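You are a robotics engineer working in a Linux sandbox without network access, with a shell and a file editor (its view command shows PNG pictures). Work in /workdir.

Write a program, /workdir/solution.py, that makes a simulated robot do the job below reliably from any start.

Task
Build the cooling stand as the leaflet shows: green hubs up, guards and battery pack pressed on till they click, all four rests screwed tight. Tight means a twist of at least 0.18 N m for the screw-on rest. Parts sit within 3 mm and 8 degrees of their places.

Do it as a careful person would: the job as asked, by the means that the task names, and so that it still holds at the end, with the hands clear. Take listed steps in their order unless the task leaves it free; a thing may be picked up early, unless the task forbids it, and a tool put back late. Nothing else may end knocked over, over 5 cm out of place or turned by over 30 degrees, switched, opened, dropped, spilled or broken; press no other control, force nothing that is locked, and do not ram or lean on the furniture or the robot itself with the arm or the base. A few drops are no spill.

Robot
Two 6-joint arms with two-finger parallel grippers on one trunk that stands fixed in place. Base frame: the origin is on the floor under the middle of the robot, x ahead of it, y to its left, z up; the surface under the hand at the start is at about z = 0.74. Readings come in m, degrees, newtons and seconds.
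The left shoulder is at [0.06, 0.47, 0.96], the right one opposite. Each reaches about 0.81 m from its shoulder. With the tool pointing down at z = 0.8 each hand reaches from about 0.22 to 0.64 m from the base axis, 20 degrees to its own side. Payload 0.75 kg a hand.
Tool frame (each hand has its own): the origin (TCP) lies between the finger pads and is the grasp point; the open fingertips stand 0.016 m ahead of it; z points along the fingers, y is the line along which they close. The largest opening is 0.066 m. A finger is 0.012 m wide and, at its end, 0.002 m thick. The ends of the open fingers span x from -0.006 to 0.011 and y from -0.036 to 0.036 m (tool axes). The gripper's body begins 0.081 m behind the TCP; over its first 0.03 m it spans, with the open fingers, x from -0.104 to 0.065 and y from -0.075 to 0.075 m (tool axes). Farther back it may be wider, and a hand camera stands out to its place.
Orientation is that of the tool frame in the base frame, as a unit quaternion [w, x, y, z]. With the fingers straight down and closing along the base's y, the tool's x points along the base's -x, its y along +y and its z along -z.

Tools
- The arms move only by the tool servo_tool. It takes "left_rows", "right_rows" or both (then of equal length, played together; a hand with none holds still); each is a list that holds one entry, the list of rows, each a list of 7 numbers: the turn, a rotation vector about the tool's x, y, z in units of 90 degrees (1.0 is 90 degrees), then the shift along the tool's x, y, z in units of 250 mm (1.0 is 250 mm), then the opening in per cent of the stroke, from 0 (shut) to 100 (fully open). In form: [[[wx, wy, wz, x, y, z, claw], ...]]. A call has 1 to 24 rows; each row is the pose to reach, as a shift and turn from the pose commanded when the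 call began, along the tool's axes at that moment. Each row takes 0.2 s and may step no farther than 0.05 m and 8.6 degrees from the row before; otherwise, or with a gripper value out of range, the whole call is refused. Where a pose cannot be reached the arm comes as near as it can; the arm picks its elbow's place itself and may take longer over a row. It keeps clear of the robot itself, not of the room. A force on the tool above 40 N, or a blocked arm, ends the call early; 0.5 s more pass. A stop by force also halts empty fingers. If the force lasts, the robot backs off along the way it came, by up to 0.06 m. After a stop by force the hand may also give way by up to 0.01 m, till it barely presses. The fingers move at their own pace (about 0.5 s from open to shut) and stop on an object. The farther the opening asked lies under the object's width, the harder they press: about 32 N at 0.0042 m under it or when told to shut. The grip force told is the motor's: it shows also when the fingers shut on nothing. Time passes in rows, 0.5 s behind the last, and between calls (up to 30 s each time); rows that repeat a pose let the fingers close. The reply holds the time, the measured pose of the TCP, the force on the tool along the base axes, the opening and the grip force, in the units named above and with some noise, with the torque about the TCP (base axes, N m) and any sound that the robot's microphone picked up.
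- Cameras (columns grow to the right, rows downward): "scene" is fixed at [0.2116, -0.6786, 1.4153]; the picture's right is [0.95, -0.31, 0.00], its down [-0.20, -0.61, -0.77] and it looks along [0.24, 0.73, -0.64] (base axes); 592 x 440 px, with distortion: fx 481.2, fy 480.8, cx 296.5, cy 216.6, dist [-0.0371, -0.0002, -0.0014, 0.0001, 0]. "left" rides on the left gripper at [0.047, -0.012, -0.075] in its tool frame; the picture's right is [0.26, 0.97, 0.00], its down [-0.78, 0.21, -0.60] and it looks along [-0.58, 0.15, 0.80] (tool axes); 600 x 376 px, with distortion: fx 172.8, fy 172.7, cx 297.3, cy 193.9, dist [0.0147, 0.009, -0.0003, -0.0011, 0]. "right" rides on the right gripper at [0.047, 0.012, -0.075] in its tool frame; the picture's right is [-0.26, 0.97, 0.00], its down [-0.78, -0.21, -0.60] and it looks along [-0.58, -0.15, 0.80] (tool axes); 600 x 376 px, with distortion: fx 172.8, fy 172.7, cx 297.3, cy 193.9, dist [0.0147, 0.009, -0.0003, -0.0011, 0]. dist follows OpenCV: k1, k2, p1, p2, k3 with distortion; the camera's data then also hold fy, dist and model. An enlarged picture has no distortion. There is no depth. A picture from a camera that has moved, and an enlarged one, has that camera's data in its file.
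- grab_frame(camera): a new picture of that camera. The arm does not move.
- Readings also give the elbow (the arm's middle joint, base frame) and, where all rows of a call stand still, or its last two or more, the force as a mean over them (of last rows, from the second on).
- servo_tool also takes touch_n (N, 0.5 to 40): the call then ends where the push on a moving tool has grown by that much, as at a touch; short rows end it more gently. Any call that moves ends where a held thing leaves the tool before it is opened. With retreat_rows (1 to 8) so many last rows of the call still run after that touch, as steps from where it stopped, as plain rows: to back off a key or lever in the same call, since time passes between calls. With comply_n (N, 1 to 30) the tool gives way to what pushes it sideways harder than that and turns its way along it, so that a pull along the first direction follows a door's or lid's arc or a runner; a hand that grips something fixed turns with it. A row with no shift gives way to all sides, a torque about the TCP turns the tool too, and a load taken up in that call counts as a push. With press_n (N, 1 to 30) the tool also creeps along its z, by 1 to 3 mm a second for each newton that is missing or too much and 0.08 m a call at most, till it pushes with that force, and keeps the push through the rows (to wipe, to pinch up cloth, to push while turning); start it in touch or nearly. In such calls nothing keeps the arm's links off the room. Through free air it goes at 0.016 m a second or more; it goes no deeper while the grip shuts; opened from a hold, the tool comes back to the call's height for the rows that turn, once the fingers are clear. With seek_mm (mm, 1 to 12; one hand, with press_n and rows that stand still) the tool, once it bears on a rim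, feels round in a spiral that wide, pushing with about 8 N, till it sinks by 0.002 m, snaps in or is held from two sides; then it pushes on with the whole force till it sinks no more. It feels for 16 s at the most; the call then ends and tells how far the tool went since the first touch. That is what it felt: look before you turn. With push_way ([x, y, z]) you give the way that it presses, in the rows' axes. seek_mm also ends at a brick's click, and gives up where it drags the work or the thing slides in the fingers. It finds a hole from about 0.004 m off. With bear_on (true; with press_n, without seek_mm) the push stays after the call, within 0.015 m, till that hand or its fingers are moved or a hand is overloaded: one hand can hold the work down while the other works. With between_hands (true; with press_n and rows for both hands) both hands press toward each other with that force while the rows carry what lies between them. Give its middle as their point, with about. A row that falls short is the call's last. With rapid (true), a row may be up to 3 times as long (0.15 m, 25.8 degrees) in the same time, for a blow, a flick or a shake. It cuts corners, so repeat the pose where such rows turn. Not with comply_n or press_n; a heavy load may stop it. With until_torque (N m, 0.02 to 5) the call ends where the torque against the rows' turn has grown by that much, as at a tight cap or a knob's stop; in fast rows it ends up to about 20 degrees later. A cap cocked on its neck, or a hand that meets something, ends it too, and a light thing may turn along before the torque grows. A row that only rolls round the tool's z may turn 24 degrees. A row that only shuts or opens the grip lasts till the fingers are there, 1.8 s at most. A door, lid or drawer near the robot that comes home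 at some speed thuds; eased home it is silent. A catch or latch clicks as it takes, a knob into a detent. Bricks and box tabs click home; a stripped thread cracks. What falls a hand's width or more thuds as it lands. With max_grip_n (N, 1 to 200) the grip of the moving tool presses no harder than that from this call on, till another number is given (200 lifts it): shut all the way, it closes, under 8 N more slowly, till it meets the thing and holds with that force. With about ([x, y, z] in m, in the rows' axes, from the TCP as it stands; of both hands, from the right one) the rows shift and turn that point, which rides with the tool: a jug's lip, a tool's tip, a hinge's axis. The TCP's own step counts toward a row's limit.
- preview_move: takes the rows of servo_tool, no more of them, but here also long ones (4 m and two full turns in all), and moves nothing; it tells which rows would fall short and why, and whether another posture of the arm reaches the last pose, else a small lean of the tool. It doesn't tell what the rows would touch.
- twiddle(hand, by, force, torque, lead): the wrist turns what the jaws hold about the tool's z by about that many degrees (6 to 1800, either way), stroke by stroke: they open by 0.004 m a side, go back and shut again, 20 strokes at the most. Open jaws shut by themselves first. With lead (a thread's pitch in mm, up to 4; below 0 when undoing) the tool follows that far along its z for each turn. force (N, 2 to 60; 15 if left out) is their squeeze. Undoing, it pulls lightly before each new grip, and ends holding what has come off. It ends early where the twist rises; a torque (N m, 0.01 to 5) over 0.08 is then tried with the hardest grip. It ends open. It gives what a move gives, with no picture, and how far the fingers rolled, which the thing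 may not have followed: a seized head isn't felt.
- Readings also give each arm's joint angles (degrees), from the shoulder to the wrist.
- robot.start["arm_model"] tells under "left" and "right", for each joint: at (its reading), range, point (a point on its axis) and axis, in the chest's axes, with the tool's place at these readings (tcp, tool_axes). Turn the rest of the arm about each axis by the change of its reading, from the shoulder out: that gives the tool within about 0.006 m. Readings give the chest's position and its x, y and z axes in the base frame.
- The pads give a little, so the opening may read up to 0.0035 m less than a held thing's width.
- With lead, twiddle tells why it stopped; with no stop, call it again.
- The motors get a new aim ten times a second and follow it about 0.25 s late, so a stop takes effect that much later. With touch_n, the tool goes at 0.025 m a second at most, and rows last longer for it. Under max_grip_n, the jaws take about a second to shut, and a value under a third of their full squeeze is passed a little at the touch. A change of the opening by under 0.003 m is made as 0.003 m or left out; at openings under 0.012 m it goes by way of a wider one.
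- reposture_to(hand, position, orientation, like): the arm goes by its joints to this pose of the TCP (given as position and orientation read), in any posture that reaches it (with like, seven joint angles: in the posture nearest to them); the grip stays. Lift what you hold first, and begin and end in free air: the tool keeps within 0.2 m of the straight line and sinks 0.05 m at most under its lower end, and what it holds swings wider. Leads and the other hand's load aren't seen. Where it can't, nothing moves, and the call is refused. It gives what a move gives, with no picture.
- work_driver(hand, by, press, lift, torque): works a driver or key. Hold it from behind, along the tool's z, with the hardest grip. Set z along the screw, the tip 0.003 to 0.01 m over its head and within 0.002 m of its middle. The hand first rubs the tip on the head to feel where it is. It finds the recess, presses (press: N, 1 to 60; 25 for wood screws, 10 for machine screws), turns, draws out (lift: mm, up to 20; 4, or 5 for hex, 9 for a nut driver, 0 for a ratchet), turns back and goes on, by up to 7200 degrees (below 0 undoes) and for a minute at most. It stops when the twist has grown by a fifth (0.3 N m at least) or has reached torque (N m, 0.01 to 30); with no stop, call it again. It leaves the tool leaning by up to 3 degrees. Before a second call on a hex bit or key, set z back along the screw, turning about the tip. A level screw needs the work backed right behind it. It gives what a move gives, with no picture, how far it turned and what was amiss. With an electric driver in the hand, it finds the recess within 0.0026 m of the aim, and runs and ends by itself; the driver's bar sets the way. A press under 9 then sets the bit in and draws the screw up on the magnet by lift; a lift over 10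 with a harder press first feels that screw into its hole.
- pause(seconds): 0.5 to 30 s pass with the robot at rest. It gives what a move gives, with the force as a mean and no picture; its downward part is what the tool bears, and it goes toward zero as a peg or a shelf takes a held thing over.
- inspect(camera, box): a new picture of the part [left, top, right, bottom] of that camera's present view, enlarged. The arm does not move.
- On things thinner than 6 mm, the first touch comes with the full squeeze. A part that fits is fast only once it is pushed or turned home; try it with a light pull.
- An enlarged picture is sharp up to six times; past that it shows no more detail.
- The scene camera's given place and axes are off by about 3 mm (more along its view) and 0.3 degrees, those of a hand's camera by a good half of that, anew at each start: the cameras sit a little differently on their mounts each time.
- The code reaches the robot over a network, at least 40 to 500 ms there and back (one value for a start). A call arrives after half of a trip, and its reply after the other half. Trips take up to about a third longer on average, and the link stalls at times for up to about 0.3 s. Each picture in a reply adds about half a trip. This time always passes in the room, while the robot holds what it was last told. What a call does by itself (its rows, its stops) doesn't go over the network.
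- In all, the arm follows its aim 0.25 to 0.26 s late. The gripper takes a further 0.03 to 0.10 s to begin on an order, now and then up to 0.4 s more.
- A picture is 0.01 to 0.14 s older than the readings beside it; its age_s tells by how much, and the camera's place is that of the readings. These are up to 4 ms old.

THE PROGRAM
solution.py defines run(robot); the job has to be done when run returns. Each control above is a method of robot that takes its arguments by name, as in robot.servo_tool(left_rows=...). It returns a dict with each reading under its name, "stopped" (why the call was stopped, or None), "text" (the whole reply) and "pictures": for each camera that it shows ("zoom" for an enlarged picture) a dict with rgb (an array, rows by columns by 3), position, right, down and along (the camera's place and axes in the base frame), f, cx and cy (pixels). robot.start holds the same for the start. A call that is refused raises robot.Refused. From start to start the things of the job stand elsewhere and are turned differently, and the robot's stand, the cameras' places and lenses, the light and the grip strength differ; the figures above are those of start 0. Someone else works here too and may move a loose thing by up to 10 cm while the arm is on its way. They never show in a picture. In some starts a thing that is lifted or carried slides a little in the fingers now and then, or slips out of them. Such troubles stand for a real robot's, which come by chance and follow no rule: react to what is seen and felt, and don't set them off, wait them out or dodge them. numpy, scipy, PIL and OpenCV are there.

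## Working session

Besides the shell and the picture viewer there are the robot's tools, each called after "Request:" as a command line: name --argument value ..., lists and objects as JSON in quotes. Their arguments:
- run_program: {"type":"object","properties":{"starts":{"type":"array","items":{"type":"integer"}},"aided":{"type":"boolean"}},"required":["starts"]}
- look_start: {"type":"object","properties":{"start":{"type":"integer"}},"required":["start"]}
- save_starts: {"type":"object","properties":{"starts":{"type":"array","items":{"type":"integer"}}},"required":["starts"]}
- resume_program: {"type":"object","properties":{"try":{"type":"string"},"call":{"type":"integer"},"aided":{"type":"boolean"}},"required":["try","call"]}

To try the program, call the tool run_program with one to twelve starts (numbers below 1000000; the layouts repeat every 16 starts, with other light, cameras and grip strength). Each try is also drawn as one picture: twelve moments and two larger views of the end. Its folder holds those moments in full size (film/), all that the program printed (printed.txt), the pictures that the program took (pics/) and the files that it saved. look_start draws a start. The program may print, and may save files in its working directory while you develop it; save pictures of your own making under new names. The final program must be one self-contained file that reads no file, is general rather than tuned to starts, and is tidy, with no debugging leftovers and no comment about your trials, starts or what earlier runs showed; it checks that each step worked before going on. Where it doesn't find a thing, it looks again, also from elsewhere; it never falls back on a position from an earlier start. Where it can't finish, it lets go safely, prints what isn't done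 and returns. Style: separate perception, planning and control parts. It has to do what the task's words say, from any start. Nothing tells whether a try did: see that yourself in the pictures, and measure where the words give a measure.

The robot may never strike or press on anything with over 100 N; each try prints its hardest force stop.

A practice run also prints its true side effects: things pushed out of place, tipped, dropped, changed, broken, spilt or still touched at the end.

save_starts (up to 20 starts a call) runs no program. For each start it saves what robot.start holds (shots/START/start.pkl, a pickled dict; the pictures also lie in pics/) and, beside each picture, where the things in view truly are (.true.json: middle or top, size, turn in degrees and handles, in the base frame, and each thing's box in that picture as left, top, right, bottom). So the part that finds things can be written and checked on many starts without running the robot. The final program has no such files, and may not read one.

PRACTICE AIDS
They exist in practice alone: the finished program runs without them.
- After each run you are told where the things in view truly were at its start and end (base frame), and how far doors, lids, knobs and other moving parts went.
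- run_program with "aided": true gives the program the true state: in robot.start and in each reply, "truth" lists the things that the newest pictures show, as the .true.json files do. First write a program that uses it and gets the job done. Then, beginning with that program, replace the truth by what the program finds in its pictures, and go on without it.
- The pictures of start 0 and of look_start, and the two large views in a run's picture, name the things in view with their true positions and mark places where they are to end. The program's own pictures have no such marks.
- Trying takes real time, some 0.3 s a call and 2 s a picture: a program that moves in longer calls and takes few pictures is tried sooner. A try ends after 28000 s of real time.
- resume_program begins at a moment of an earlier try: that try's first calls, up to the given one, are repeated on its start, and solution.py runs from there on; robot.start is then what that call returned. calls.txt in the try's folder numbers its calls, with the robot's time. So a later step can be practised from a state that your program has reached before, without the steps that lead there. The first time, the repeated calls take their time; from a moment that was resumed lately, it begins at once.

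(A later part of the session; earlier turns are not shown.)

View /workdir/pics/m.png

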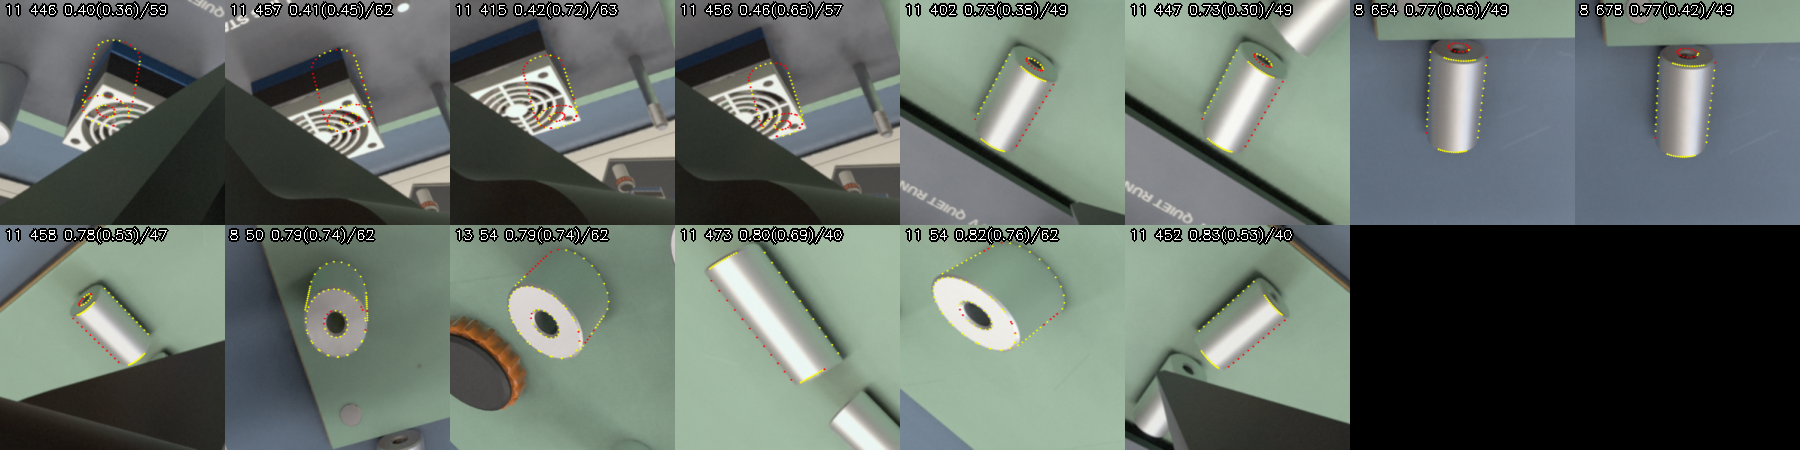

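```bash
cd /workdir && wc -l src/*.py && cat mk.sh && cat src/a_0base.py src/b_shapes.py
```

```text
  141 src/a_0base.py
   58 src/a_linkage.py
  287 src/b_shapes.py
  200 src/c_fit.py
   73 src/d_camera.py
  166 src/e_find.py
  325 src/g_plan.py
  139 src/m_arm.py
  280 src/n_hand.py
  125 src/s_survey.py
  104 src/w_job.py
   13 src/z_run.py
 1911 total
#!/bin/bash
# mk.sh experiment : builds solution.py from the sources, the recorder and one experiment
cd /workdir
if [ -z "$1" ]; then cat src/*.py > solution.py; else cat src/*.py dev/rec.py dev/state.py dev/x_$1.py > solution.py; fi
python3 -m py_compile solution.py && wc -l solution.py
"""Builds the cooling stand: filters, fans, guards, battery pack, spacer posts, screw-on rests.

The file has five parts: geometry, the shapes of the things, perception, planning and control.
The job that strings them together comes last. Lengths are in metres and angles in degrees;
a pose is a 4 x 4 matrix.
"""
import itertools
from contextlib import suppress
from dataclasses import dataclass, replace
from functools import cache, cached_property

import cv2
import numpy as np
from scipy.optimize import least_squares
from scipy.spatial import ConvexHull
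from scipy.spatial.transform import Rotation

# ======================================================================================
# Geometry
# ======================================================================================

MM = 0.001
X, Y, Z = np.eye(3)
DOWN = np.diag([-1.0, 1.0, -1.0])        # a tool that points down and closes along y


def unit(v):
    v = np.asarray(v, float)
    return v / np.maximum(np.linalg.norm(v, axis=-1, keepdims=True), 1e-12)


def spin(vector):
    """Rotation matrix of a rotation vector in degrees."""
    return cv2.Rodrigues(np.radians(np.asarray(vector, float)))[0]


def spin_of(rotation):
    """Rotation vector, in degrees, of a rotation matrix."""
    return Rotation.from_matrix(rotation[:3, :3]).as_rotvec(degrees=True)


def pose(position=(0, 0, 0), rotation=None):
    result = np.eye(4)
    result[:3, 3] = position
    if rotation is not None:
        result[:3, :3] = rotation
    return result


def turn(vector, about=(0, 0, 0)):
    """The motion that turns by a rotation vector about a point."""
    rotation = spin(vector)
    return pose(np.asarray(about) - rotation @ about, rotation)


def inverse(p):
    return pose(-p[:3, :3].T @ p[:3, 3], p[:3, :3].T)


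def carry(p, points):
    return np.asarray(points) @ p[:3, :3].T + p[:3, 3]


def blend(a, b, share):
    """The pose that lies the given share of the way from a to b."""
    rotation = spin(share * spin_of(b[:3, :3] @ a[:3, :3].T)) @ a[:3, :3]
    return pose(a[:3, 3] + share * (b[:3, 3] - a[:3, 3]), rotation)


def gap(a, b):
    """Distance and angle between two poses."""
    return np.linalg.norm(a[:3, 3] - b[:3, 3]), np.linalg.norm(spin_of(a[:3, :3].T @ b[:3, :3]))


def angle_between(a, b):
    return np.degrees(np.arccos(np.clip(unit(a) @ unit(b), -1, 1)))


def swing(a, b):
    """The least rotation that takes direction a to direction b."""
    return spin(unit(np.cross(a, b)) * angle_between(a, b))


def level(place, z=None):
    """The pose set upright, and at another height if one is given."""
    return pose([*place[:2, 3], place[2, 3] if z is None else z], swing(place[:3, 2], Z) @ place[:3, :3])


def wrap(angle, period=360.0):
    return (angle + period / 2) % period - period / 2


def heading(direction):
    return np.degrees(np.arctan2(direction[1], direction[0]))


def compass(angle):
    """Level unit vectors with the given headings."""
    a = np.radians(angle)
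    return np.stack([np.cos(a), np.sin(a), np.zeros_like(a)], axis=-1)


class Solid:
    """A convex body: the hull of some corners."""

    def __init__(self, corners, planes=None):
        self.corners = np.asarray(corners, float)
        if planes is None:
            planes = np.unique(ConvexHull(self.corners).equations.round(7), axis=0)
        self.planes = planes

    def at(self, p):
        return Solid(carry(p, self.corners), self.planes @ inverse(p))

    def depth(self, points):
        """About how far each point lies outside the body; below zero inside."""
        return (points @ self.planes[:, :3].T + self.planes[:, 3]).max(axis=1)

    def wire(self, step):
        """Points along the edges."""
        faces = ConvexHull(self.corners).simplices
        pairs = self.corners[np.unique(np.sort(faces[:, [0, 1, 1, 2, 2, 0]].reshape(-1, 2)), axis=0)]
        points = np.vstack([np.linspace(a, b, int(np.linalg.norm(b - a) / step) + 2) for a, b in pairs])
        return points[np.unique((points / step * 2).round(), axis=0, return_index=True)[1]]

    def hides(self, points, grow=0.0):
        """Which of the points cannot be seen from the origin for this body."""
        rate = points @ self.planes[:, :3].T
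        cut = (grow - self.planes[:, 3]) / np.where(np.abs(rate) < 1e-12, 1e-12, rate)
        enter = np.where(rate < 0, cut, 0.0).max(axis=1)
        leave = np.where(rate >= 0, cut, 1.0).min(axis=1)
        return enter < leave


def box(low, high):
    return Solid(list(itertools.product(*zip(low, high))))


def drum(x, y, radius, bottom, top):
    rim = compass(np.arange(0, 360, 30.0)) * radius + [x, y, 0]
    return Solid(np.vstack([rim + Z * bottom, rim + Z * top]))


# ======================================================================================
# Shapes of the things
# ======================================================================================

# How the colour just inside an edge differs from that just outside, as weights of log(R, G, B).
ANY = (0.0, 0.0, 0.0)
BRIGHT = (0.33, 0.33, 0.33)
DARK = (-0.33, -0.33, -0.33)
GREEN = (-1.0, 2.0, -1.0)
NOT_GREEN = (1.0, -2.0, 1.0)
BLUE = (-1.0, 0.0, 1.0)
NOT_BLUE = (1.0, 0.0, -1.0)
YELLOW = (0.5, 0.5, -1.0)
ORANGE = (1.0, -0.6, -0.4)
NOT_ORANGE = (-1.0, 0.6, 0.4)
PALE = (1.3, -0.8, 0.0)

# An edge is a table with one row for each of its points.
POINT, ALONG, OUTWARD, COLOUR, WEIGHT, GAIN = slice(0, 3), slice(3, 6), slice(6, 9), slice(9, 12), 12, 13


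def edge(points, along, outward, colour, weight):
    table = np.ones((len(points), 14))
    table[:, POINT], table[:, ALONG], table[:, OUTWARD] = points, along, outward
    table[:, COLOUR], table[:, WEIGHT] = colour, weight
    return table


def faint(*tables):
    """Edges for which half the usual contrast will do."""
    table = np.vstack(tables)
    table[:, GAIN] = 2
    return table


def line(a, b, outward, colour, step=2 * MM, weight=1.0):
    a, b = np.asarray(a, float), np.asarray(b, float)
    count = max(2, round(np.linalg.norm(b - a) / step))
    shares = (np.arange(count)[:, None] + 0.5) / count
    return edge(a + shares * (b - a), unit(b - a), outward, colour, weight)


def circle(centre, radius, colour, count=32, weight=1.0):
    outward = compass(np.arange(count) * 360.0 / count + 5)
    return edge(centre + outward * radius, np.cross(Z, outward), outward, colour, weight)


def facing(table, eye, toward=True):
    """The rows of an edge whose outward side is turned toward the eye, or else away from it."""
    return table[(((eye - table[:, POINT]) * table[:, OUTWARD]).sum(axis=1) > 0) == toward]


def rectangle(x0, x1, y0, y1, z, colour, step=2 * MM, weight=1.0):
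    corners = [(x0, y0, z), (x1, y0, z), (x1, y1, z), (x0, y1, z)]
    return np.vstack([line(corners[i], corners[(i + 1) % 4], out, colour, step, weight)
                      for i, out in enumerate((-Y, X, Y, -X))])


def flanks(x, y, radius, bottom, top, eye, colour, step=2 * MM, weight=1.0):
    """The two outlines of an upright cylinder as the eye sees them."""
    to_eye = eye - (x, y, eye[2])
    half = np.degrees(np.arccos(min(1.0, radius / max(np.linalg.norm(to_eye), 1e-9))))
    sides = compass(heading(to_eye) + np.array([half, -half]))
    return np.vstack([line(out * radius + (x, y, bottom), out * radius + (x, y, top), out, colour,
                           step, weight) for out in sides])


def block_outline(half_x, half_y, height, eye, colour, weight=1.0):
    """Edges of a block under z = 0: its outline, and the rim of its top where a side shows."""
    def rim(z, tint, share):
        return rectangle(-half_x, half_x, -half_y, half_y, z, tint, 2.5 * MM, weight * share)
    return np.vstack([facing(rim(0, colour, 1.0), eye, False), facing(rim(0, ANY, 0.6), eye),
                      facing(rim(-height, colour, 0.6), eye)])


# The plate's frame: the origin in the middle of its top, x from the battery holder to the fans.
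TABLE_TOP, BOARD_HEIGHT, PLATE_HEIGHT = 0.74, 12 * MM, 16 * MM
BOARD_TOP = TABLE_TOP + BOARD_HEIGHT
PLATE_TOP = BOARD_TOP + PLATE_HEIGHT
PLATE_HALF = np.array([75, 155]) * MM
BAYS = np.array([(24, 78, 0), (24, 0, 0), (24, -78, 0)]) * MM
BAY_RADIUS = 21.8 * MM
PINS = np.array([bay + np.array([-way, way, 0]) * 20 * MM for bay in BAYS for way in (1, -1)])
PIN_RADIUS, PIN_HEIGHT = 1.8 * MM, 29.2 * MM
STUDS = np.array([(56, -136, 0), (56, 136, 0), (-56, -136, 0), (-56, 136, 0)]) * MM
STUD_RADIUS, STUD_HEIGHT = 2.8 * MM, 48.1 * MM
HOLDER = np.array([-45, 0, 0]) * MM
HOLDER_HALF, HOLDER_WALL, HOLDER_HEIGHT = np.array([14.4, 31.25]) * MM, 2.75 * MM, 6.4 * MM


def plate_edges(eye):
    def frame(centre, half, z, colour, step, weight=1.0):
        return rectangle(centre[0] - half[0], centre[0] + half[0], -half[1], half[1], z, colour, step * MM, weight)

    edges = [facing(frame(Z, PLATE_HALF, 0, NOT_GREEN, 5), eye, False),
             facing(frame(Z, PLATE_HALF, 0, ANY, 5, 0.5), eye),
             facing(frame(HOLDER, HOLDER_HALF, 0, DARK, 3), eye),
             facing(frame(HOLDER, HOLDER_HALF, HOLDER_HEIGHT, BRIGHT, 3), eye),
             facing(frame(HOLDER, HOLDER_HALF - HOLDER_WALL, 0, BRIGHT, 3), eye, False),
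             facing(frame(HOLDER, HOLDER_HALF - HOLDER_WALL, HOLDER_HEIGHT, DARK, 3), eye, False)]
    for bay in BAYS:
        edges += [facing(circle(bay, BAY_RADIUS, GREEN), eye), facing(circle(bay, BAY_RADIUS, DARK), eye, False)]
    for x, y, _ in PINS:
        edges += [flanks(x, y, PIN_RADIUS, 2 * MM, PIN_HEIGHT - 3 * MM, eye, YELLOW),
                  circle((x, y, PIN_HEIGHT), 1.1 * MM, BRIGHT, 6, 0.6)]
    for x, y, _ in STUDS:
        edges += [flanks(x, y, STUD_RADIUS, 2 * MM, STUD_HEIGHT - 2 * MM, eye, ANY, 3 * MM),
                  circle((x, y, STUD_HEIGHT), 2 * MM, BRIGHT, 8)]
    return np.vstack(edges)


# A part's frame: the origin in the middle of its top, z up.
SQUARE_HALF = 24.85 * MM
FILTER_HEIGHT, FAN_HEIGHT, GUARD_HEIGHT = 8.7 * MM, 15 * MM, 8.7 * MM
POST_RADIUS, POST_HEIGHT = 11 * MM, 38 * MM
REST_RADIUS, REST_HEIGHT = 15 * MM, 17 * MM
THREAD_PITCH = 1 * MM
SNUG_TWIST = 0.14           # N m as read at the wrist; a rest that runs free takes less
TIGHT_TWIST = 0.27          # the 0.18 N m that is asked for, the wrist's friction, and some to spare
CAP_RADIUS, CAP_HEIGHT = 13.5 * MM, 4 * MM
BATTERY_HALF, BATTERY_HEIGHT = np.array([11, 28]) * MM, 21 * MM


def corner_holes():
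    return np.vstack([circle((x, y, 0), 2.5 * MM, DARK, 10)
                      for x, y in itertools.product((-20 * MM, 20 * MM), repeat=2)])


def filter_edges(eye):
    return np.vstack([block_outline(SQUARE_HALF, SQUARE_HALF, FILTER_HEIGHT, eye, BLUE),
                      corner_holes(), circle((0, 0, 0), 21.1 * MM, NOT_BLUE, 40)])


def fan_edges(eye):
    return np.vstack([block_outline(SQUARE_HALF, SQUARE_HALF, FAN_HEIGHT, eye, ANY),
                      corner_holes(), circle((0, 0, 0), 23.7 * MM, ANY, 32, 0.6),
                      circle((0, 0, 0), 8.4 * MM, GREEN, 32)])


def guard_edges(eye):
    rings = [facing(circle((0, 0, 0), r * MM, BRIGHT, 24, 0.6), eye, False) for r in (5.4, 10.2, 14.8, 19.4)]
    return np.vstack([block_outline(SQUARE_HALF, SQUARE_HALF, GUARD_HEIGHT, eye, BRIGHT),
                      corner_holes(), circle((0, 0, 0), 23.4 * MM, DARK, 36), *rings])


def bore(z, way):
    """The bevelled mouth of a post's bore, in an end that faces that way along z."""
    return np.vstack([circle((0, 0, z), 4.07 * MM, DARK, 16, 0.6),
                      circle((0, 0, z - way * 0.8 * MM), 3.3 * MM, DARK, 16, 0.6)])


def post_edges(eye):
    """The post is a mirror, so that each of its faces may look like what is round it."""
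    rim = POST_RADIUS - 0.7 * MM
    sides = flanks(0, 0, POST_RADIUS, MM - POST_HEIGHT, -2 * MM, eye, ANY, 3 * MM, 0.5)
    foot = facing(circle((0, 0, -POST_HEIGHT), POST_RADIUS, ANY, 24, 0.4), eye)
    if eye[2] > 0.2 * np.linalg.norm(eye):
        return faint(sides, foot, circle((0, 0, 0), rim, PALE, 18), circle((0, 0, 0), rim, ANY, 19), bore(0, 1))
    return faint(sides, foot, facing(circle((0, 0, 0), rim, ANY, 36), eye))


def lying_post_edges(eye, up):
    """A lying post has a bright streak from end to end, where it mirrors the room and not the table."""
    edges = [faint(flanks(0, 0, POST_RADIUS, MM - POST_HEIGHT, -MM, eye, BRIGHT, 3 * MM, 0.5))]
    for z, way in ((0, 1), (-POST_HEIGHT, -1)):
        arc, to_eye = circle((0, 0, z - way * 0.5 * MM), POST_RADIUS - 0.2 * MM, BRIGHT, 72), unit(eye - Z * z)
        shown = arc[:, OUTWARD] @ to_eye
        arc = arc[(shown > 0.2) & ((2 * shown[:, None] * arc[:, OUTWARD] - to_eye) @ up > 0.35)]
        arc[:, OUTWARD] = Z * way
        edges += [arc] + [bore(z, way)] * bool(to_eye[2] * way > 0.3)
    return np.vstack(edges)


def rest_edges(eye):
    return np.vstack([facing(circle((0, 0, -1.2 * MM), CAP_RADIUS, DARK, 40), eye, False),
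                      facing(circle((0, 0, 0), 12 * MM, BRIGHT, 40, 0.5), eye),
                      facing(circle((0, 0, -CAP_HEIGHT - 0.4 * MM), CAP_RADIUS, NOT_ORANGE, 40), eye),
                      flanks(0, 0, REST_RADIUS, MM - REST_HEIGHT, -CAP_HEIGHT - MM, eye, ORANGE, 1.5 * MM, 0.5),
                      facing(circle((0, 0, -REST_HEIGHT), 14.5 * MM, ORANGE, 30, 0.5), eye)])


def battery_edges(eye):
    """A bar with rounded edges: a yellow sleeve between two black caps."""
    (half, end), sleeve, round_off = BATTERY_HALF, 23.9 * MM, 1.2 * MM
    outward = compass(np.arange(3.75, 360, 7.5))[:, [0, 2, 1]]
    section = (np.sign(outward) * [half - round_off, 0, BATTERY_HEIGHT / 2 - round_off]
               + outward * round_off - Z * BATTERY_HEIGHT / 2)
    front = ((eye - section) * outward).sum(axis=1) > 0
    edges = [line(section[i] - Y * (sleeve - MM), section[i] + Y * (sleeve - MM), outward[i], YELLOW)
             for i in np.flatnonzero(front != np.roll(front, 1))]
    for way, normal in itertools.product((Y, -Y), (X, Z, -X, -Z)):
        middle = normal * [half, 0, BATTERY_HEIGHT / 2] - Z * BATTERY_HEIGHT / 2
        across = np.cross(normal, Y) * 8.3 * MM
        side_shows, end_shows = (eye - middle) @ normal > 0, eye @ way > end
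        if side_shows:
            edges.append(line(middle + way * sleeve - across, middle + way * sleeve + across, way, YELLOW))
        if side_shows != end_shows:
            corner = middle + way * end - (way + normal) * 0.35 * MM
            edges.append(line(corner - across, corner + across, normal if end_shows else way, ANY, weight=0.5))
    return np.vstack(edges)


@dataclass(frozen=True, eq=False)
class Shape:
    name: str
    edges: callable
    solids: tuple
    half: tuple             # of its extent along x and y
    height: float
    period: float           # the least turn about z that leaves it the same; 0 if it is round
    lying_edges: callable = None

    def edges_seen(self, eye, up):
        return self.lying_edges(eye, up) if self.lying_edges and abs(up[2]) < 0.5 else self.edges(eye)

    @property
    def middle(self):
        return -Z * self.height / 2

    @cached_property
    def wire(self):
        return np.vstack([solid.wire(4 * MM) for solid in self.solids])

    @cached_property
    def symmetries(self):
        """Motions that leave it as it is."""
        turns = [turn(Z * angle) for angle in np.arange(0, 360, self.period or 15)]
        return turns + [turn(X * 180, self.middle) @ each for each in turns if self is POST]


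def block(name, edges, half, height, period, extras=()):
    return Shape(name, edges, (box((-half[0], -half[1], -height), (half[0], half[1], 0)), *extras),
                 tuple(half), height, period)


PLATE = block("plate", plate_edges, PLATE_HALF, 6 * MM, 360,
              [drum(x, y, PIN_RADIUS, 0, PIN_HEIGHT - 2 * MM) for x, y, _ in PINS]
              + [drum(x, y, STUD_RADIUS, 0, STUD_HEIGHT - MM) for x, y, _ in STUDS])
FILTER = block("dust filter", filter_edges, [SQUARE_HALF] * 2, FILTER_HEIGHT, 90)
FAN = block("fan", fan_edges, [SQUARE_HALF] * 2, FAN_HEIGHT, 90)
GUARD = block("finger guard", guard_edges, [SQUARE_HALF] * 2, GUARD_HEIGHT, 90)
BATTERY = Shape("battery pack", battery_edges,
                (box(np.r_[0.8 * MM - BATTERY_HALF, 0.8 * MM - BATTERY_HEIGHT], np.r_[BATTERY_HALF, 0] - 0.8 * MM),),
                tuple(BATTERY_HALF), BATTERY_HEIGHT, 180)
POST = Shape("spacer post", post_edges, (drum(0, 0, POST_RADIUS, -POST_HEIGHT, 0),),
             (POST_RADIUS,) * 2, POST_HEIGHT, 0, lying_post_edges)
REST = Shape("screw-on rest", rest_edges,
             (drum(0, 0, CAP_RADIUS, -CAP_HEIGHT, -MM), drum(0, 0, REST_RADIUS - MM, -REST_HEIGHT, -CAP_HEIGHT)),
             (REST_RADIUS,) * 2, REST_HEIGHT, 0)


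def assembly(parts):
    """The plate's shape with some parts on it, each given as its shape and its place on the plate."""
    def edges(eye):
        tables = [plate_edges(eye)]
        for shape, place in parts:
            table = shape.edges(carry(inverse(place), eye))
            for columns in (POINT, ALONG, OUTWARD):
                table[:, columns] = table[:, columns] @ place[:3, :3].T
            table[:, POINT] += place[:3, 3]
            table[:, WEIGHT] *= 0.4
            tables.append(table)
        return np.vstack(tables)

    solids = [solid.at(place) for shape, place in parts for solid in shape.solids]
    return replace(PLATE, edges=edges, solids=(*PLATE.solids, *solids))


# A finger in the tool's frame, with its inner face at y = 0.
FINGER = (Solid(np.array([(x, y, z) for x, thick, z in ((-1.5, 2, 16), (8.2, 2, 16), (21, 18, -37), (-14, 18, -37))
                          for y in (0, thick)]) * MM),
          Solid(np.array([(x, y, z) for y in (0, 25) for x, z in (
              (21, -37), (28.5, -47), (29, -55), (20, -72), (-18, -72), (-18, -55), (-14, -37))]) * MM))
# The gripper's rail, the bracket on its one side and the hand's camera on the other.
BODY = tuple(box(np.multiply(low, MM), np.multiply(high, MM)) for low, high in (
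    ((-40, -75, -190), (40, 75, -81)), ((-108, -28, -170), (-40, 28, -81)), ((28, -32, -100), (68, 32, -66))))

FINGERTIP, PAD_HALF_WIDTH, WIDEST = np.array([3.35, 0, 16]) * MM, 4.85 * MM, 66 * MM
SIGHT = unit([-47, 0, 85])               # from the hand's camera to what the fingers hold


@cache
def finger_solids(opening):
    sides = pose((0, opening / 2, 0)), pose((0, -opening / 2, 0), np.diag([1.0, -1.0, 1.0]))
    return [Solid(carry(side, part.corners), part.planes @ np.linalg.inv(side)) for side in sides for part in FINGER]
```

```bash
cd /workdir && cat src/g_plan.py
```

```text
# ======================================================================================
# Planning: what lies where, and how much room there is
# ======================================================================================

@dataclass(frozen=True, eq=False)
class Seat:
    """Where a part belongs."""
    shape: Shape
    place: np.ndarray       # in the plate's frame
    entry: float            # so high over its place the part meets the pins, the stud or the holder


@dataclass(eq=False)
class Part:
    shape: Shape
    place: np.ndarray
    seat: Seat = None

    @property
    def middle(self):
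        return carry(self.place, self.shape.middle)

    @property
    def solids(self):
        return [solid.at(self.place) for solid in self.shape.solids]


def settled(shape, place):
    """A place as seen, with a slight tilt taken for an error of sight."""
    axis = place[:3, 2]
    square = Z * np.sign(axis[2]) if abs(axis[2]) > 0.7 else axis * (1, 1, 0)
    if angle_between(axis, square) > 4:
        return place
    return turn(spin_of(swing(axis, square)), carry(place, shape.middle)) @ place


class Layout:
    """What is known to be on the table."""

    def __init__(self):
        self.plate = None
        self.parts = []
        self.board = None
        self.fixtures, self.fixture_wire = [], np.empty((0, 3))

    def add_fixture(self, solid):
        self.fixtures.append(solid)
        self.fixture_wire = np.vstack([self.fixture_wire, solid.wire(5 * MM)])

    def move_plate(self, plate):
        """The seated parts go with the plate."""
        for part in self.parts:
            if part.seat:
                part.place = plate @ inverse(self.plate) @ part.place
        self.plate = plate

    def stand(self, without=None):
        """The shape of the stand as far as it is built."""
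        return assembly([(part.shape, inverse(self.plate) @ part.place)
                         for part in self.parts if part.seat and part is not without])

    def loose(self, shape=None):
        return [part for part in self.parts if not part.seat and shape in (None, part.shape)]

    def things(self, without=None):
        return [Part(PLATE, self.plate)] + [part for part in self.parts if part is not without]

    def solids(self, without=None, near=None, within=0.15):
        return [solid for part in self.things(without) for solid in part.solids
                if near is None or part.shape is PLATE or np.linalg.norm(part.middle - near) < within]

    def over_plate(self, point):
        return (np.abs(carry(inverse(self.plate), point)[:2]) < PLATE_HALF).all()

    def floor(self, point):
        """The height of the table, board or plate under a point."""
        if self.over_plate(point):
            return self.plate[2, 3]
        on_board = self.board.depth(np.array([[*point[:2], BOARD_TOP - 3 * MM]]))[0] < 0
        return BOARD_TOP if on_board else TABLE_TOP

    def grounded(self, shape, place):
        """A place as seen, set onto the floor under it if it is about there."""
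        place = settled(shape, place)
        points = carry(place, shape.wire)
        if not 0.001 < abs(place[2, 2]) < 0.999:
            lift = self.floor(carry(place, shape.middle)) - points[:, 2].min()
        else:
            lift = max(0.0, TABLE_TOP - points[:, 2].min())
        return pose(Z * lift) @ place if abs(lift) < 7 * MM else place

    def free_spots(self, part, near, count):
        """Points on the board with room all round for a part, the nearest to a given point first."""
        radius = np.hypot(*part.shape.half)
        spots = np.array([(x, y, BOARD_TOP) for x in np.arange(0.3, 0.7, 0.01) for y in np.arange(-0.4, 0.6, 0.01)])
        sides = self.board.planes[np.abs(self.board.planes[:, 2]) < 0.5]
        free = (spots @ sides[:, :3].T + sides[:, 3]).max(axis=1) < -radius - 5 * MM
        for thing in self.things(part):
            outside = np.maximum(np.abs(carry(inverse(level(thing.place)), spots)[:, :2]) - thing.shape.half, 0)
            free &= np.linalg.norm(outside, axis=1) > radius + 15 * MM
        chosen = []
        for spot in sorted(spots[free], key=lambda spot: np.linalg.norm(spot[:2] - near)):
            if len(chosen) < count and all(np.linalg.norm(spot - other) > 0.035 for other in chosen):
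                chosen.append(spot)
        return chosen


class Obstacles:
    """Tells how far a hand keeps from all things but one."""

    BODY_MARGIN = 6 * MM

    def __init__(self, layout, without=None):
        solids = layout.fixtures + layout.solids(without)
        self.planes = np.vstack([[(0, 0, 1, -TABLE_TOP)]] + [solid.planes for solid in solids])
        self.firsts = np.cumsum([0, 1] + [len(solid.planes) for solid in solids[:-1]])
        self.wire = np.vstack([layout.fixture_wire]
                              + [carry(part.place, part.shape.wire) for part in layout.things(without)])

    def room(self, place, solids, radius):
        """The least gap between solids, all within the radius of their frame's origin, and the things."""
        corners = carry(place, np.vstack([solid.corners for solid in solids]))
        least = np.maximum.reduceat(corners @ self.planes[:, :3].T + self.planes[:, 3], self.firsts, axis=1).min()
        near = self.wire[self.wire[:, 2] > corners[:, 2].min() - 0.02]
        near = carry(inverse(place), near[((near - place[:3, 3]) ** 2).sum(axis=1) < radius ** 2])
        return min(least, *(solid.depth(near).min(initial=0.02) for solid in solids))

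    def clearance(self, tool, opening, load=()):
        """The same for a hand, with the solids of a load given in the tool's frame."""
        return min(self.room(tool, [*finger_solids(round(opening, 3)), *load], 0.11),
                   self.room(tool, BODY, 0.23) - self.BODY_MARGIN)


# ======================================================================================
# Planning: grips, moves, strokes and routes
# ======================================================================================

PICK_SPARE, PUT_SPARE = 14 * MM, 8 * MM          # by so much the fingers stand wider than the part
LEAST_BEND = 30                                  # of the elbow: a straighter arm is too stiff to feel


@dataclass(frozen=True, eq=False)
class Grip:
    shape: Shape
    tool: np.ndarray        # the tool's pose in the shape's frame
    width: float
    cost: float = 0.0

    @property
    def load(self):
        return [solid.at(inverse(self.tool)) for solid in self.shape.solids]


def leaning_grip(shape, lean, turned=False):
    """A grip across the shape's y (or its x, if turned) that leans about the line of closing."""
    foot = {POST: 17 * MM, BATTERY: 8.5 * MM}.get(shape, 2 * MM)         # the fingers end so far over it
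    free = shape.height - foot
    cos, sin = np.cos(np.radians(lean)), abs(np.sin(np.radians(lean)))
    pinch = max(free / 2, free - 8 * MM)
    bite = min((free - pinch - PAD_HALF_WIDTH * sin) / cos, 7 * MM if shape is POST else np.inf)
    tool = pose(-Z * pinch, about(Z, 90 * turned) @ about(-Y, lean) @ DOWN) @ pose(Z * bite - FINGERTIP)
    return Grip(shape, tool, 2 * shape.half[0 if turned else 1], 3.0 if shape is BATTERY and not turned else 0.0)


@cache
def grips_of(shape):
    most = 55 if shape is POST else 50
    return [leaning_grip(shape, lean, turned) for lean in range(-most, most + 1, 5)
            for turned in ((True, False) if shape is BATTERY else (False,))]


def awkwardness(linkage, tool):
    """How ill a tool pose suits an arm for fine work; infinite if it is of no use."""
    if tool[2, 2] > -0.5:
        return np.inf
    q = linkage.angles(tool)
    if q[2] < LEAST_BEND or (q < linkage.low + 6).any() or (q > linkage.high - 6).any() or abs(q[4]) < 12:
        return np.inf
    slant = angle_between(tool[:3, :3] @ SIGHT, -Z)
    return ((max(0, 55 - q[2]) / 10) ** 2 + (angle_between(tool[:3, 2], -Z) / 28) ** 2
            + (max(0, slant - 45) / 18) ** 2 + (q[3] / 90) ** 2 + (q[5] / 200) ** 2)


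def crowding(obstacles, tool, opening):
    """The cost of coming straight down to a tool pose between the things; infinite if it can't."""
    least = np.inf
    for height in (0, 0.012, 0.03, 0.055):
        least = min(least, obstacles.clearance(pose(Z * height) @ tool, opening) - (1 * MM if height == 0 else 2 * MM))
        if least < -3 * MM:
            return np.inf
    return (max(0.0, 3 * MM - least) / (2.5 * MM)) ** 2 + max(0.0, -least) / (0.1 * MM)


def best_stance(linkage, obstacles, grip, place, spare):
    """The cost and the pose of the best way for the tool to stand, with a grip on a thing at a place."""
    tools = [place @ symmetry @ grip.tool for symmetry in grip.shape.symmetries]
    best = np.inf, None
    for cost, tool in sorted(((awkwardness(linkage, tool), tool) for tool in tools), key=lambda pair: pair[0]):
        if cost >= best[0] - 1:
            break
        cost += crowding(obstacles, tool, min(grip.width + spare, WIDEST))
        if cost < best[0]:
            best = cost, tool
    return best


def stances(linkages, obstacles, shape, place, spare):
    """The best stance for each arm and grip that can be used at a place."""
    table = {(side, grip): best_stance(linkage, obstacles, grip, place, spare)
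             for side, linkage in linkages.items() for grip in grips_of(shape)
             if np.linalg.norm(place[:3, 3] - linkage.shoulder) < linkage.REACH}
    return {key: stance for key, stance in table.items() if stance[1] is not None}


@dataclass
class Move:
    """One pick and one put by one arm."""
    cost: float
    side: str = None
    grip: Grip = None
    pick: np.ndarray = None         # tool poses
    put: np.ndarray = None
    part: Part = None
    final: bool = True              # else the part is set down on the way, to be taken anew


def cheapest(moves):
    return min(moves, key=lambda move: move.cost, default=Move(np.inf))


def join(picks, puts, care=1.0):
    """The best move between two tables of stances; care weighs the put against the pick."""
    return cheapest(Move(cost + care * puts[key][0] + key[1].cost, *key, tool, puts[key][1])
                    for key, (cost, tool) in picks.items() if key in puts)


def plan_move(linkages, layout, parts, seat):
    """The next move toward getting one of the parts to a seat: straight there, or to a spot between."""
    detour, care = 8.0, 1.5
    best = Move(np.inf)
    for part in parts:
        obstacles = Obstacles(layout, part)
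        picks = stances(linkages, obstacles, part.shape, part.place, PICK_SPARE)
        puts = stances(linkages, obstacles, part.shape, layout.plate @ seat.place, PUT_SPARE)
        best = cheapest([best, replace(join(picks, puts, care), part=part)])
    ideal = care * min((cost for cost, _ in puts.values()), default=np.inf)
    for part in parts if best.cost > ideal + detour else ():
        obstacles = Obstacles(layout, part)
        picks = stances(linkages, obstacles, part.shape, part.place, PICK_SPARE)
        spots = layout.free_spots(part, (0.37, 0.0), 3) + layout.free_spots(part, (0.42, part.middle[1]), 2)
        for spot, yaw in itertools.product(spots, (0, 45) if part.shape.period else (0,)):
            between = stances(linkages, obstacles, part.shape,
                              pose(spot + Z * part.shape.height, about(Z, yaw)), PICK_SPARE)
            first = join(picks, between)
            cost = first.cost + detour + join(between, puts, care).cost
            best = cheapest([best, replace(first, cost=cost, part=part, final=False)])
    return best if best.cost < np.inf else None


@dataclass
class Stroke:
    """How an arm can turn a screw-on rest: clockwise about its stud, from a heading on."""
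    side: str
    grip: Grip
    first: float
    length: float

    def tool(self, top, angle=0.0):
        return pose(top, about(Z, self.first - angle)) @ self.grip.tool


def room_to_turn(linkage, obstacles, tool, opening):
    return (awkwardness(linkage, tool) < np.inf and linkage.angles(tool)[2] > LEAST_BEND + 6
            and obstacles.clearance(tool, opening) > 3 * MM)


def plan_stroke(linkages, obstacles, top):
    """The longest stroke about the top of a rest, with no more lean than is worth while; or None."""
    step, options = 5, []
    headings = np.arange(360, 0, -step)
    for (side, linkage), lean in itertools.product(linkages.items(), range(0, 51, 5)):
        grip = leaning_grip(REST, lean)
        free = [room_to_turn(linkage, obstacles, pose(top, about(Z, each)) @ grip.tool, grip.width + PICK_SPARE)
                for each in headings]
        for is_free, run in itertools.groupby(range(2 * len(free)), key=lambda i: free[i % len(free)]):
            run = list(run)
            if is_free and len(run) > 4:
                length = min(step * (len(run) - 1), 300)
                options.append((length / (1 + lean / 60), Stroke(side, grip, headings[run[0] % len(free)], length)))
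    return max(options, key=lambda option: option[0])[1] if options else None


def drawn_in(linkage, tool, elbow):
    """The tool pose, moved toward the shoulder till the elbow is bent by at least so much."""
    inward = unit((linkage.shoulder - tool[:3, 3] + tool[:3, 2] * linkage.HAND) * (1, 1, 0))
    while linkage.angles(tool)[2] < elbow and np.linalg.norm((tool[:3, 3] - linkage.shoulder)[:2]) > 0.2:
        tool = pose(inward * 4 * MM) @ tool
    return tool


def straight(linkage, start, end):
    distance, angle = gap(start, end)
    count = int(max(distance / 0.02, angle / 8)) + 1
    return [linkage.angles(blend(start, end, (i + 1) / count)) for i in range(count)]


def plan_route(linkage, obstacles, start, goal, opening, load=()):
    """Joint angles from one tool pose to another: up, across over everything, and down.

    It keeps as low as it can, yet over the height of any loose part, known or not.
    """
    tips = np.vstack([solid.corners for solid in [*finger_solids(round(opening, 3)), *load]])
    routes = []
    for height, elbow in ((0.82, 26), (0.84, 26), (0.86, 28), (0.88, 30), (0.90, 34), (0.925, 45), (0.95, 60), (1.0, 75)):
        above = [drawn_in(linkage, pose(Z * max(0, height - end[2, 3])) @ end, elbow) for end in (start, goal)]
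        first, last = (linkage.angles(tool) for tool in above)
        across = np.linspace(first, last, int(np.abs(last - first).max() / 2.5) + 2)
        room = min(min(obstacles.clearance(tool, opening, load), carry(tool, tips)[:, 2].min() - BOARD_TOP - POST_HEIGHT)
                   for tool in map(linkage.tool, across))
        routes.append((room, straight(linkage, start, above[0]) + list(across) + straight(linkage, above[1], goal)))
        if room > 13 * MM:
            break
    return max(routes, key=lambda route: route[0])[1]
```

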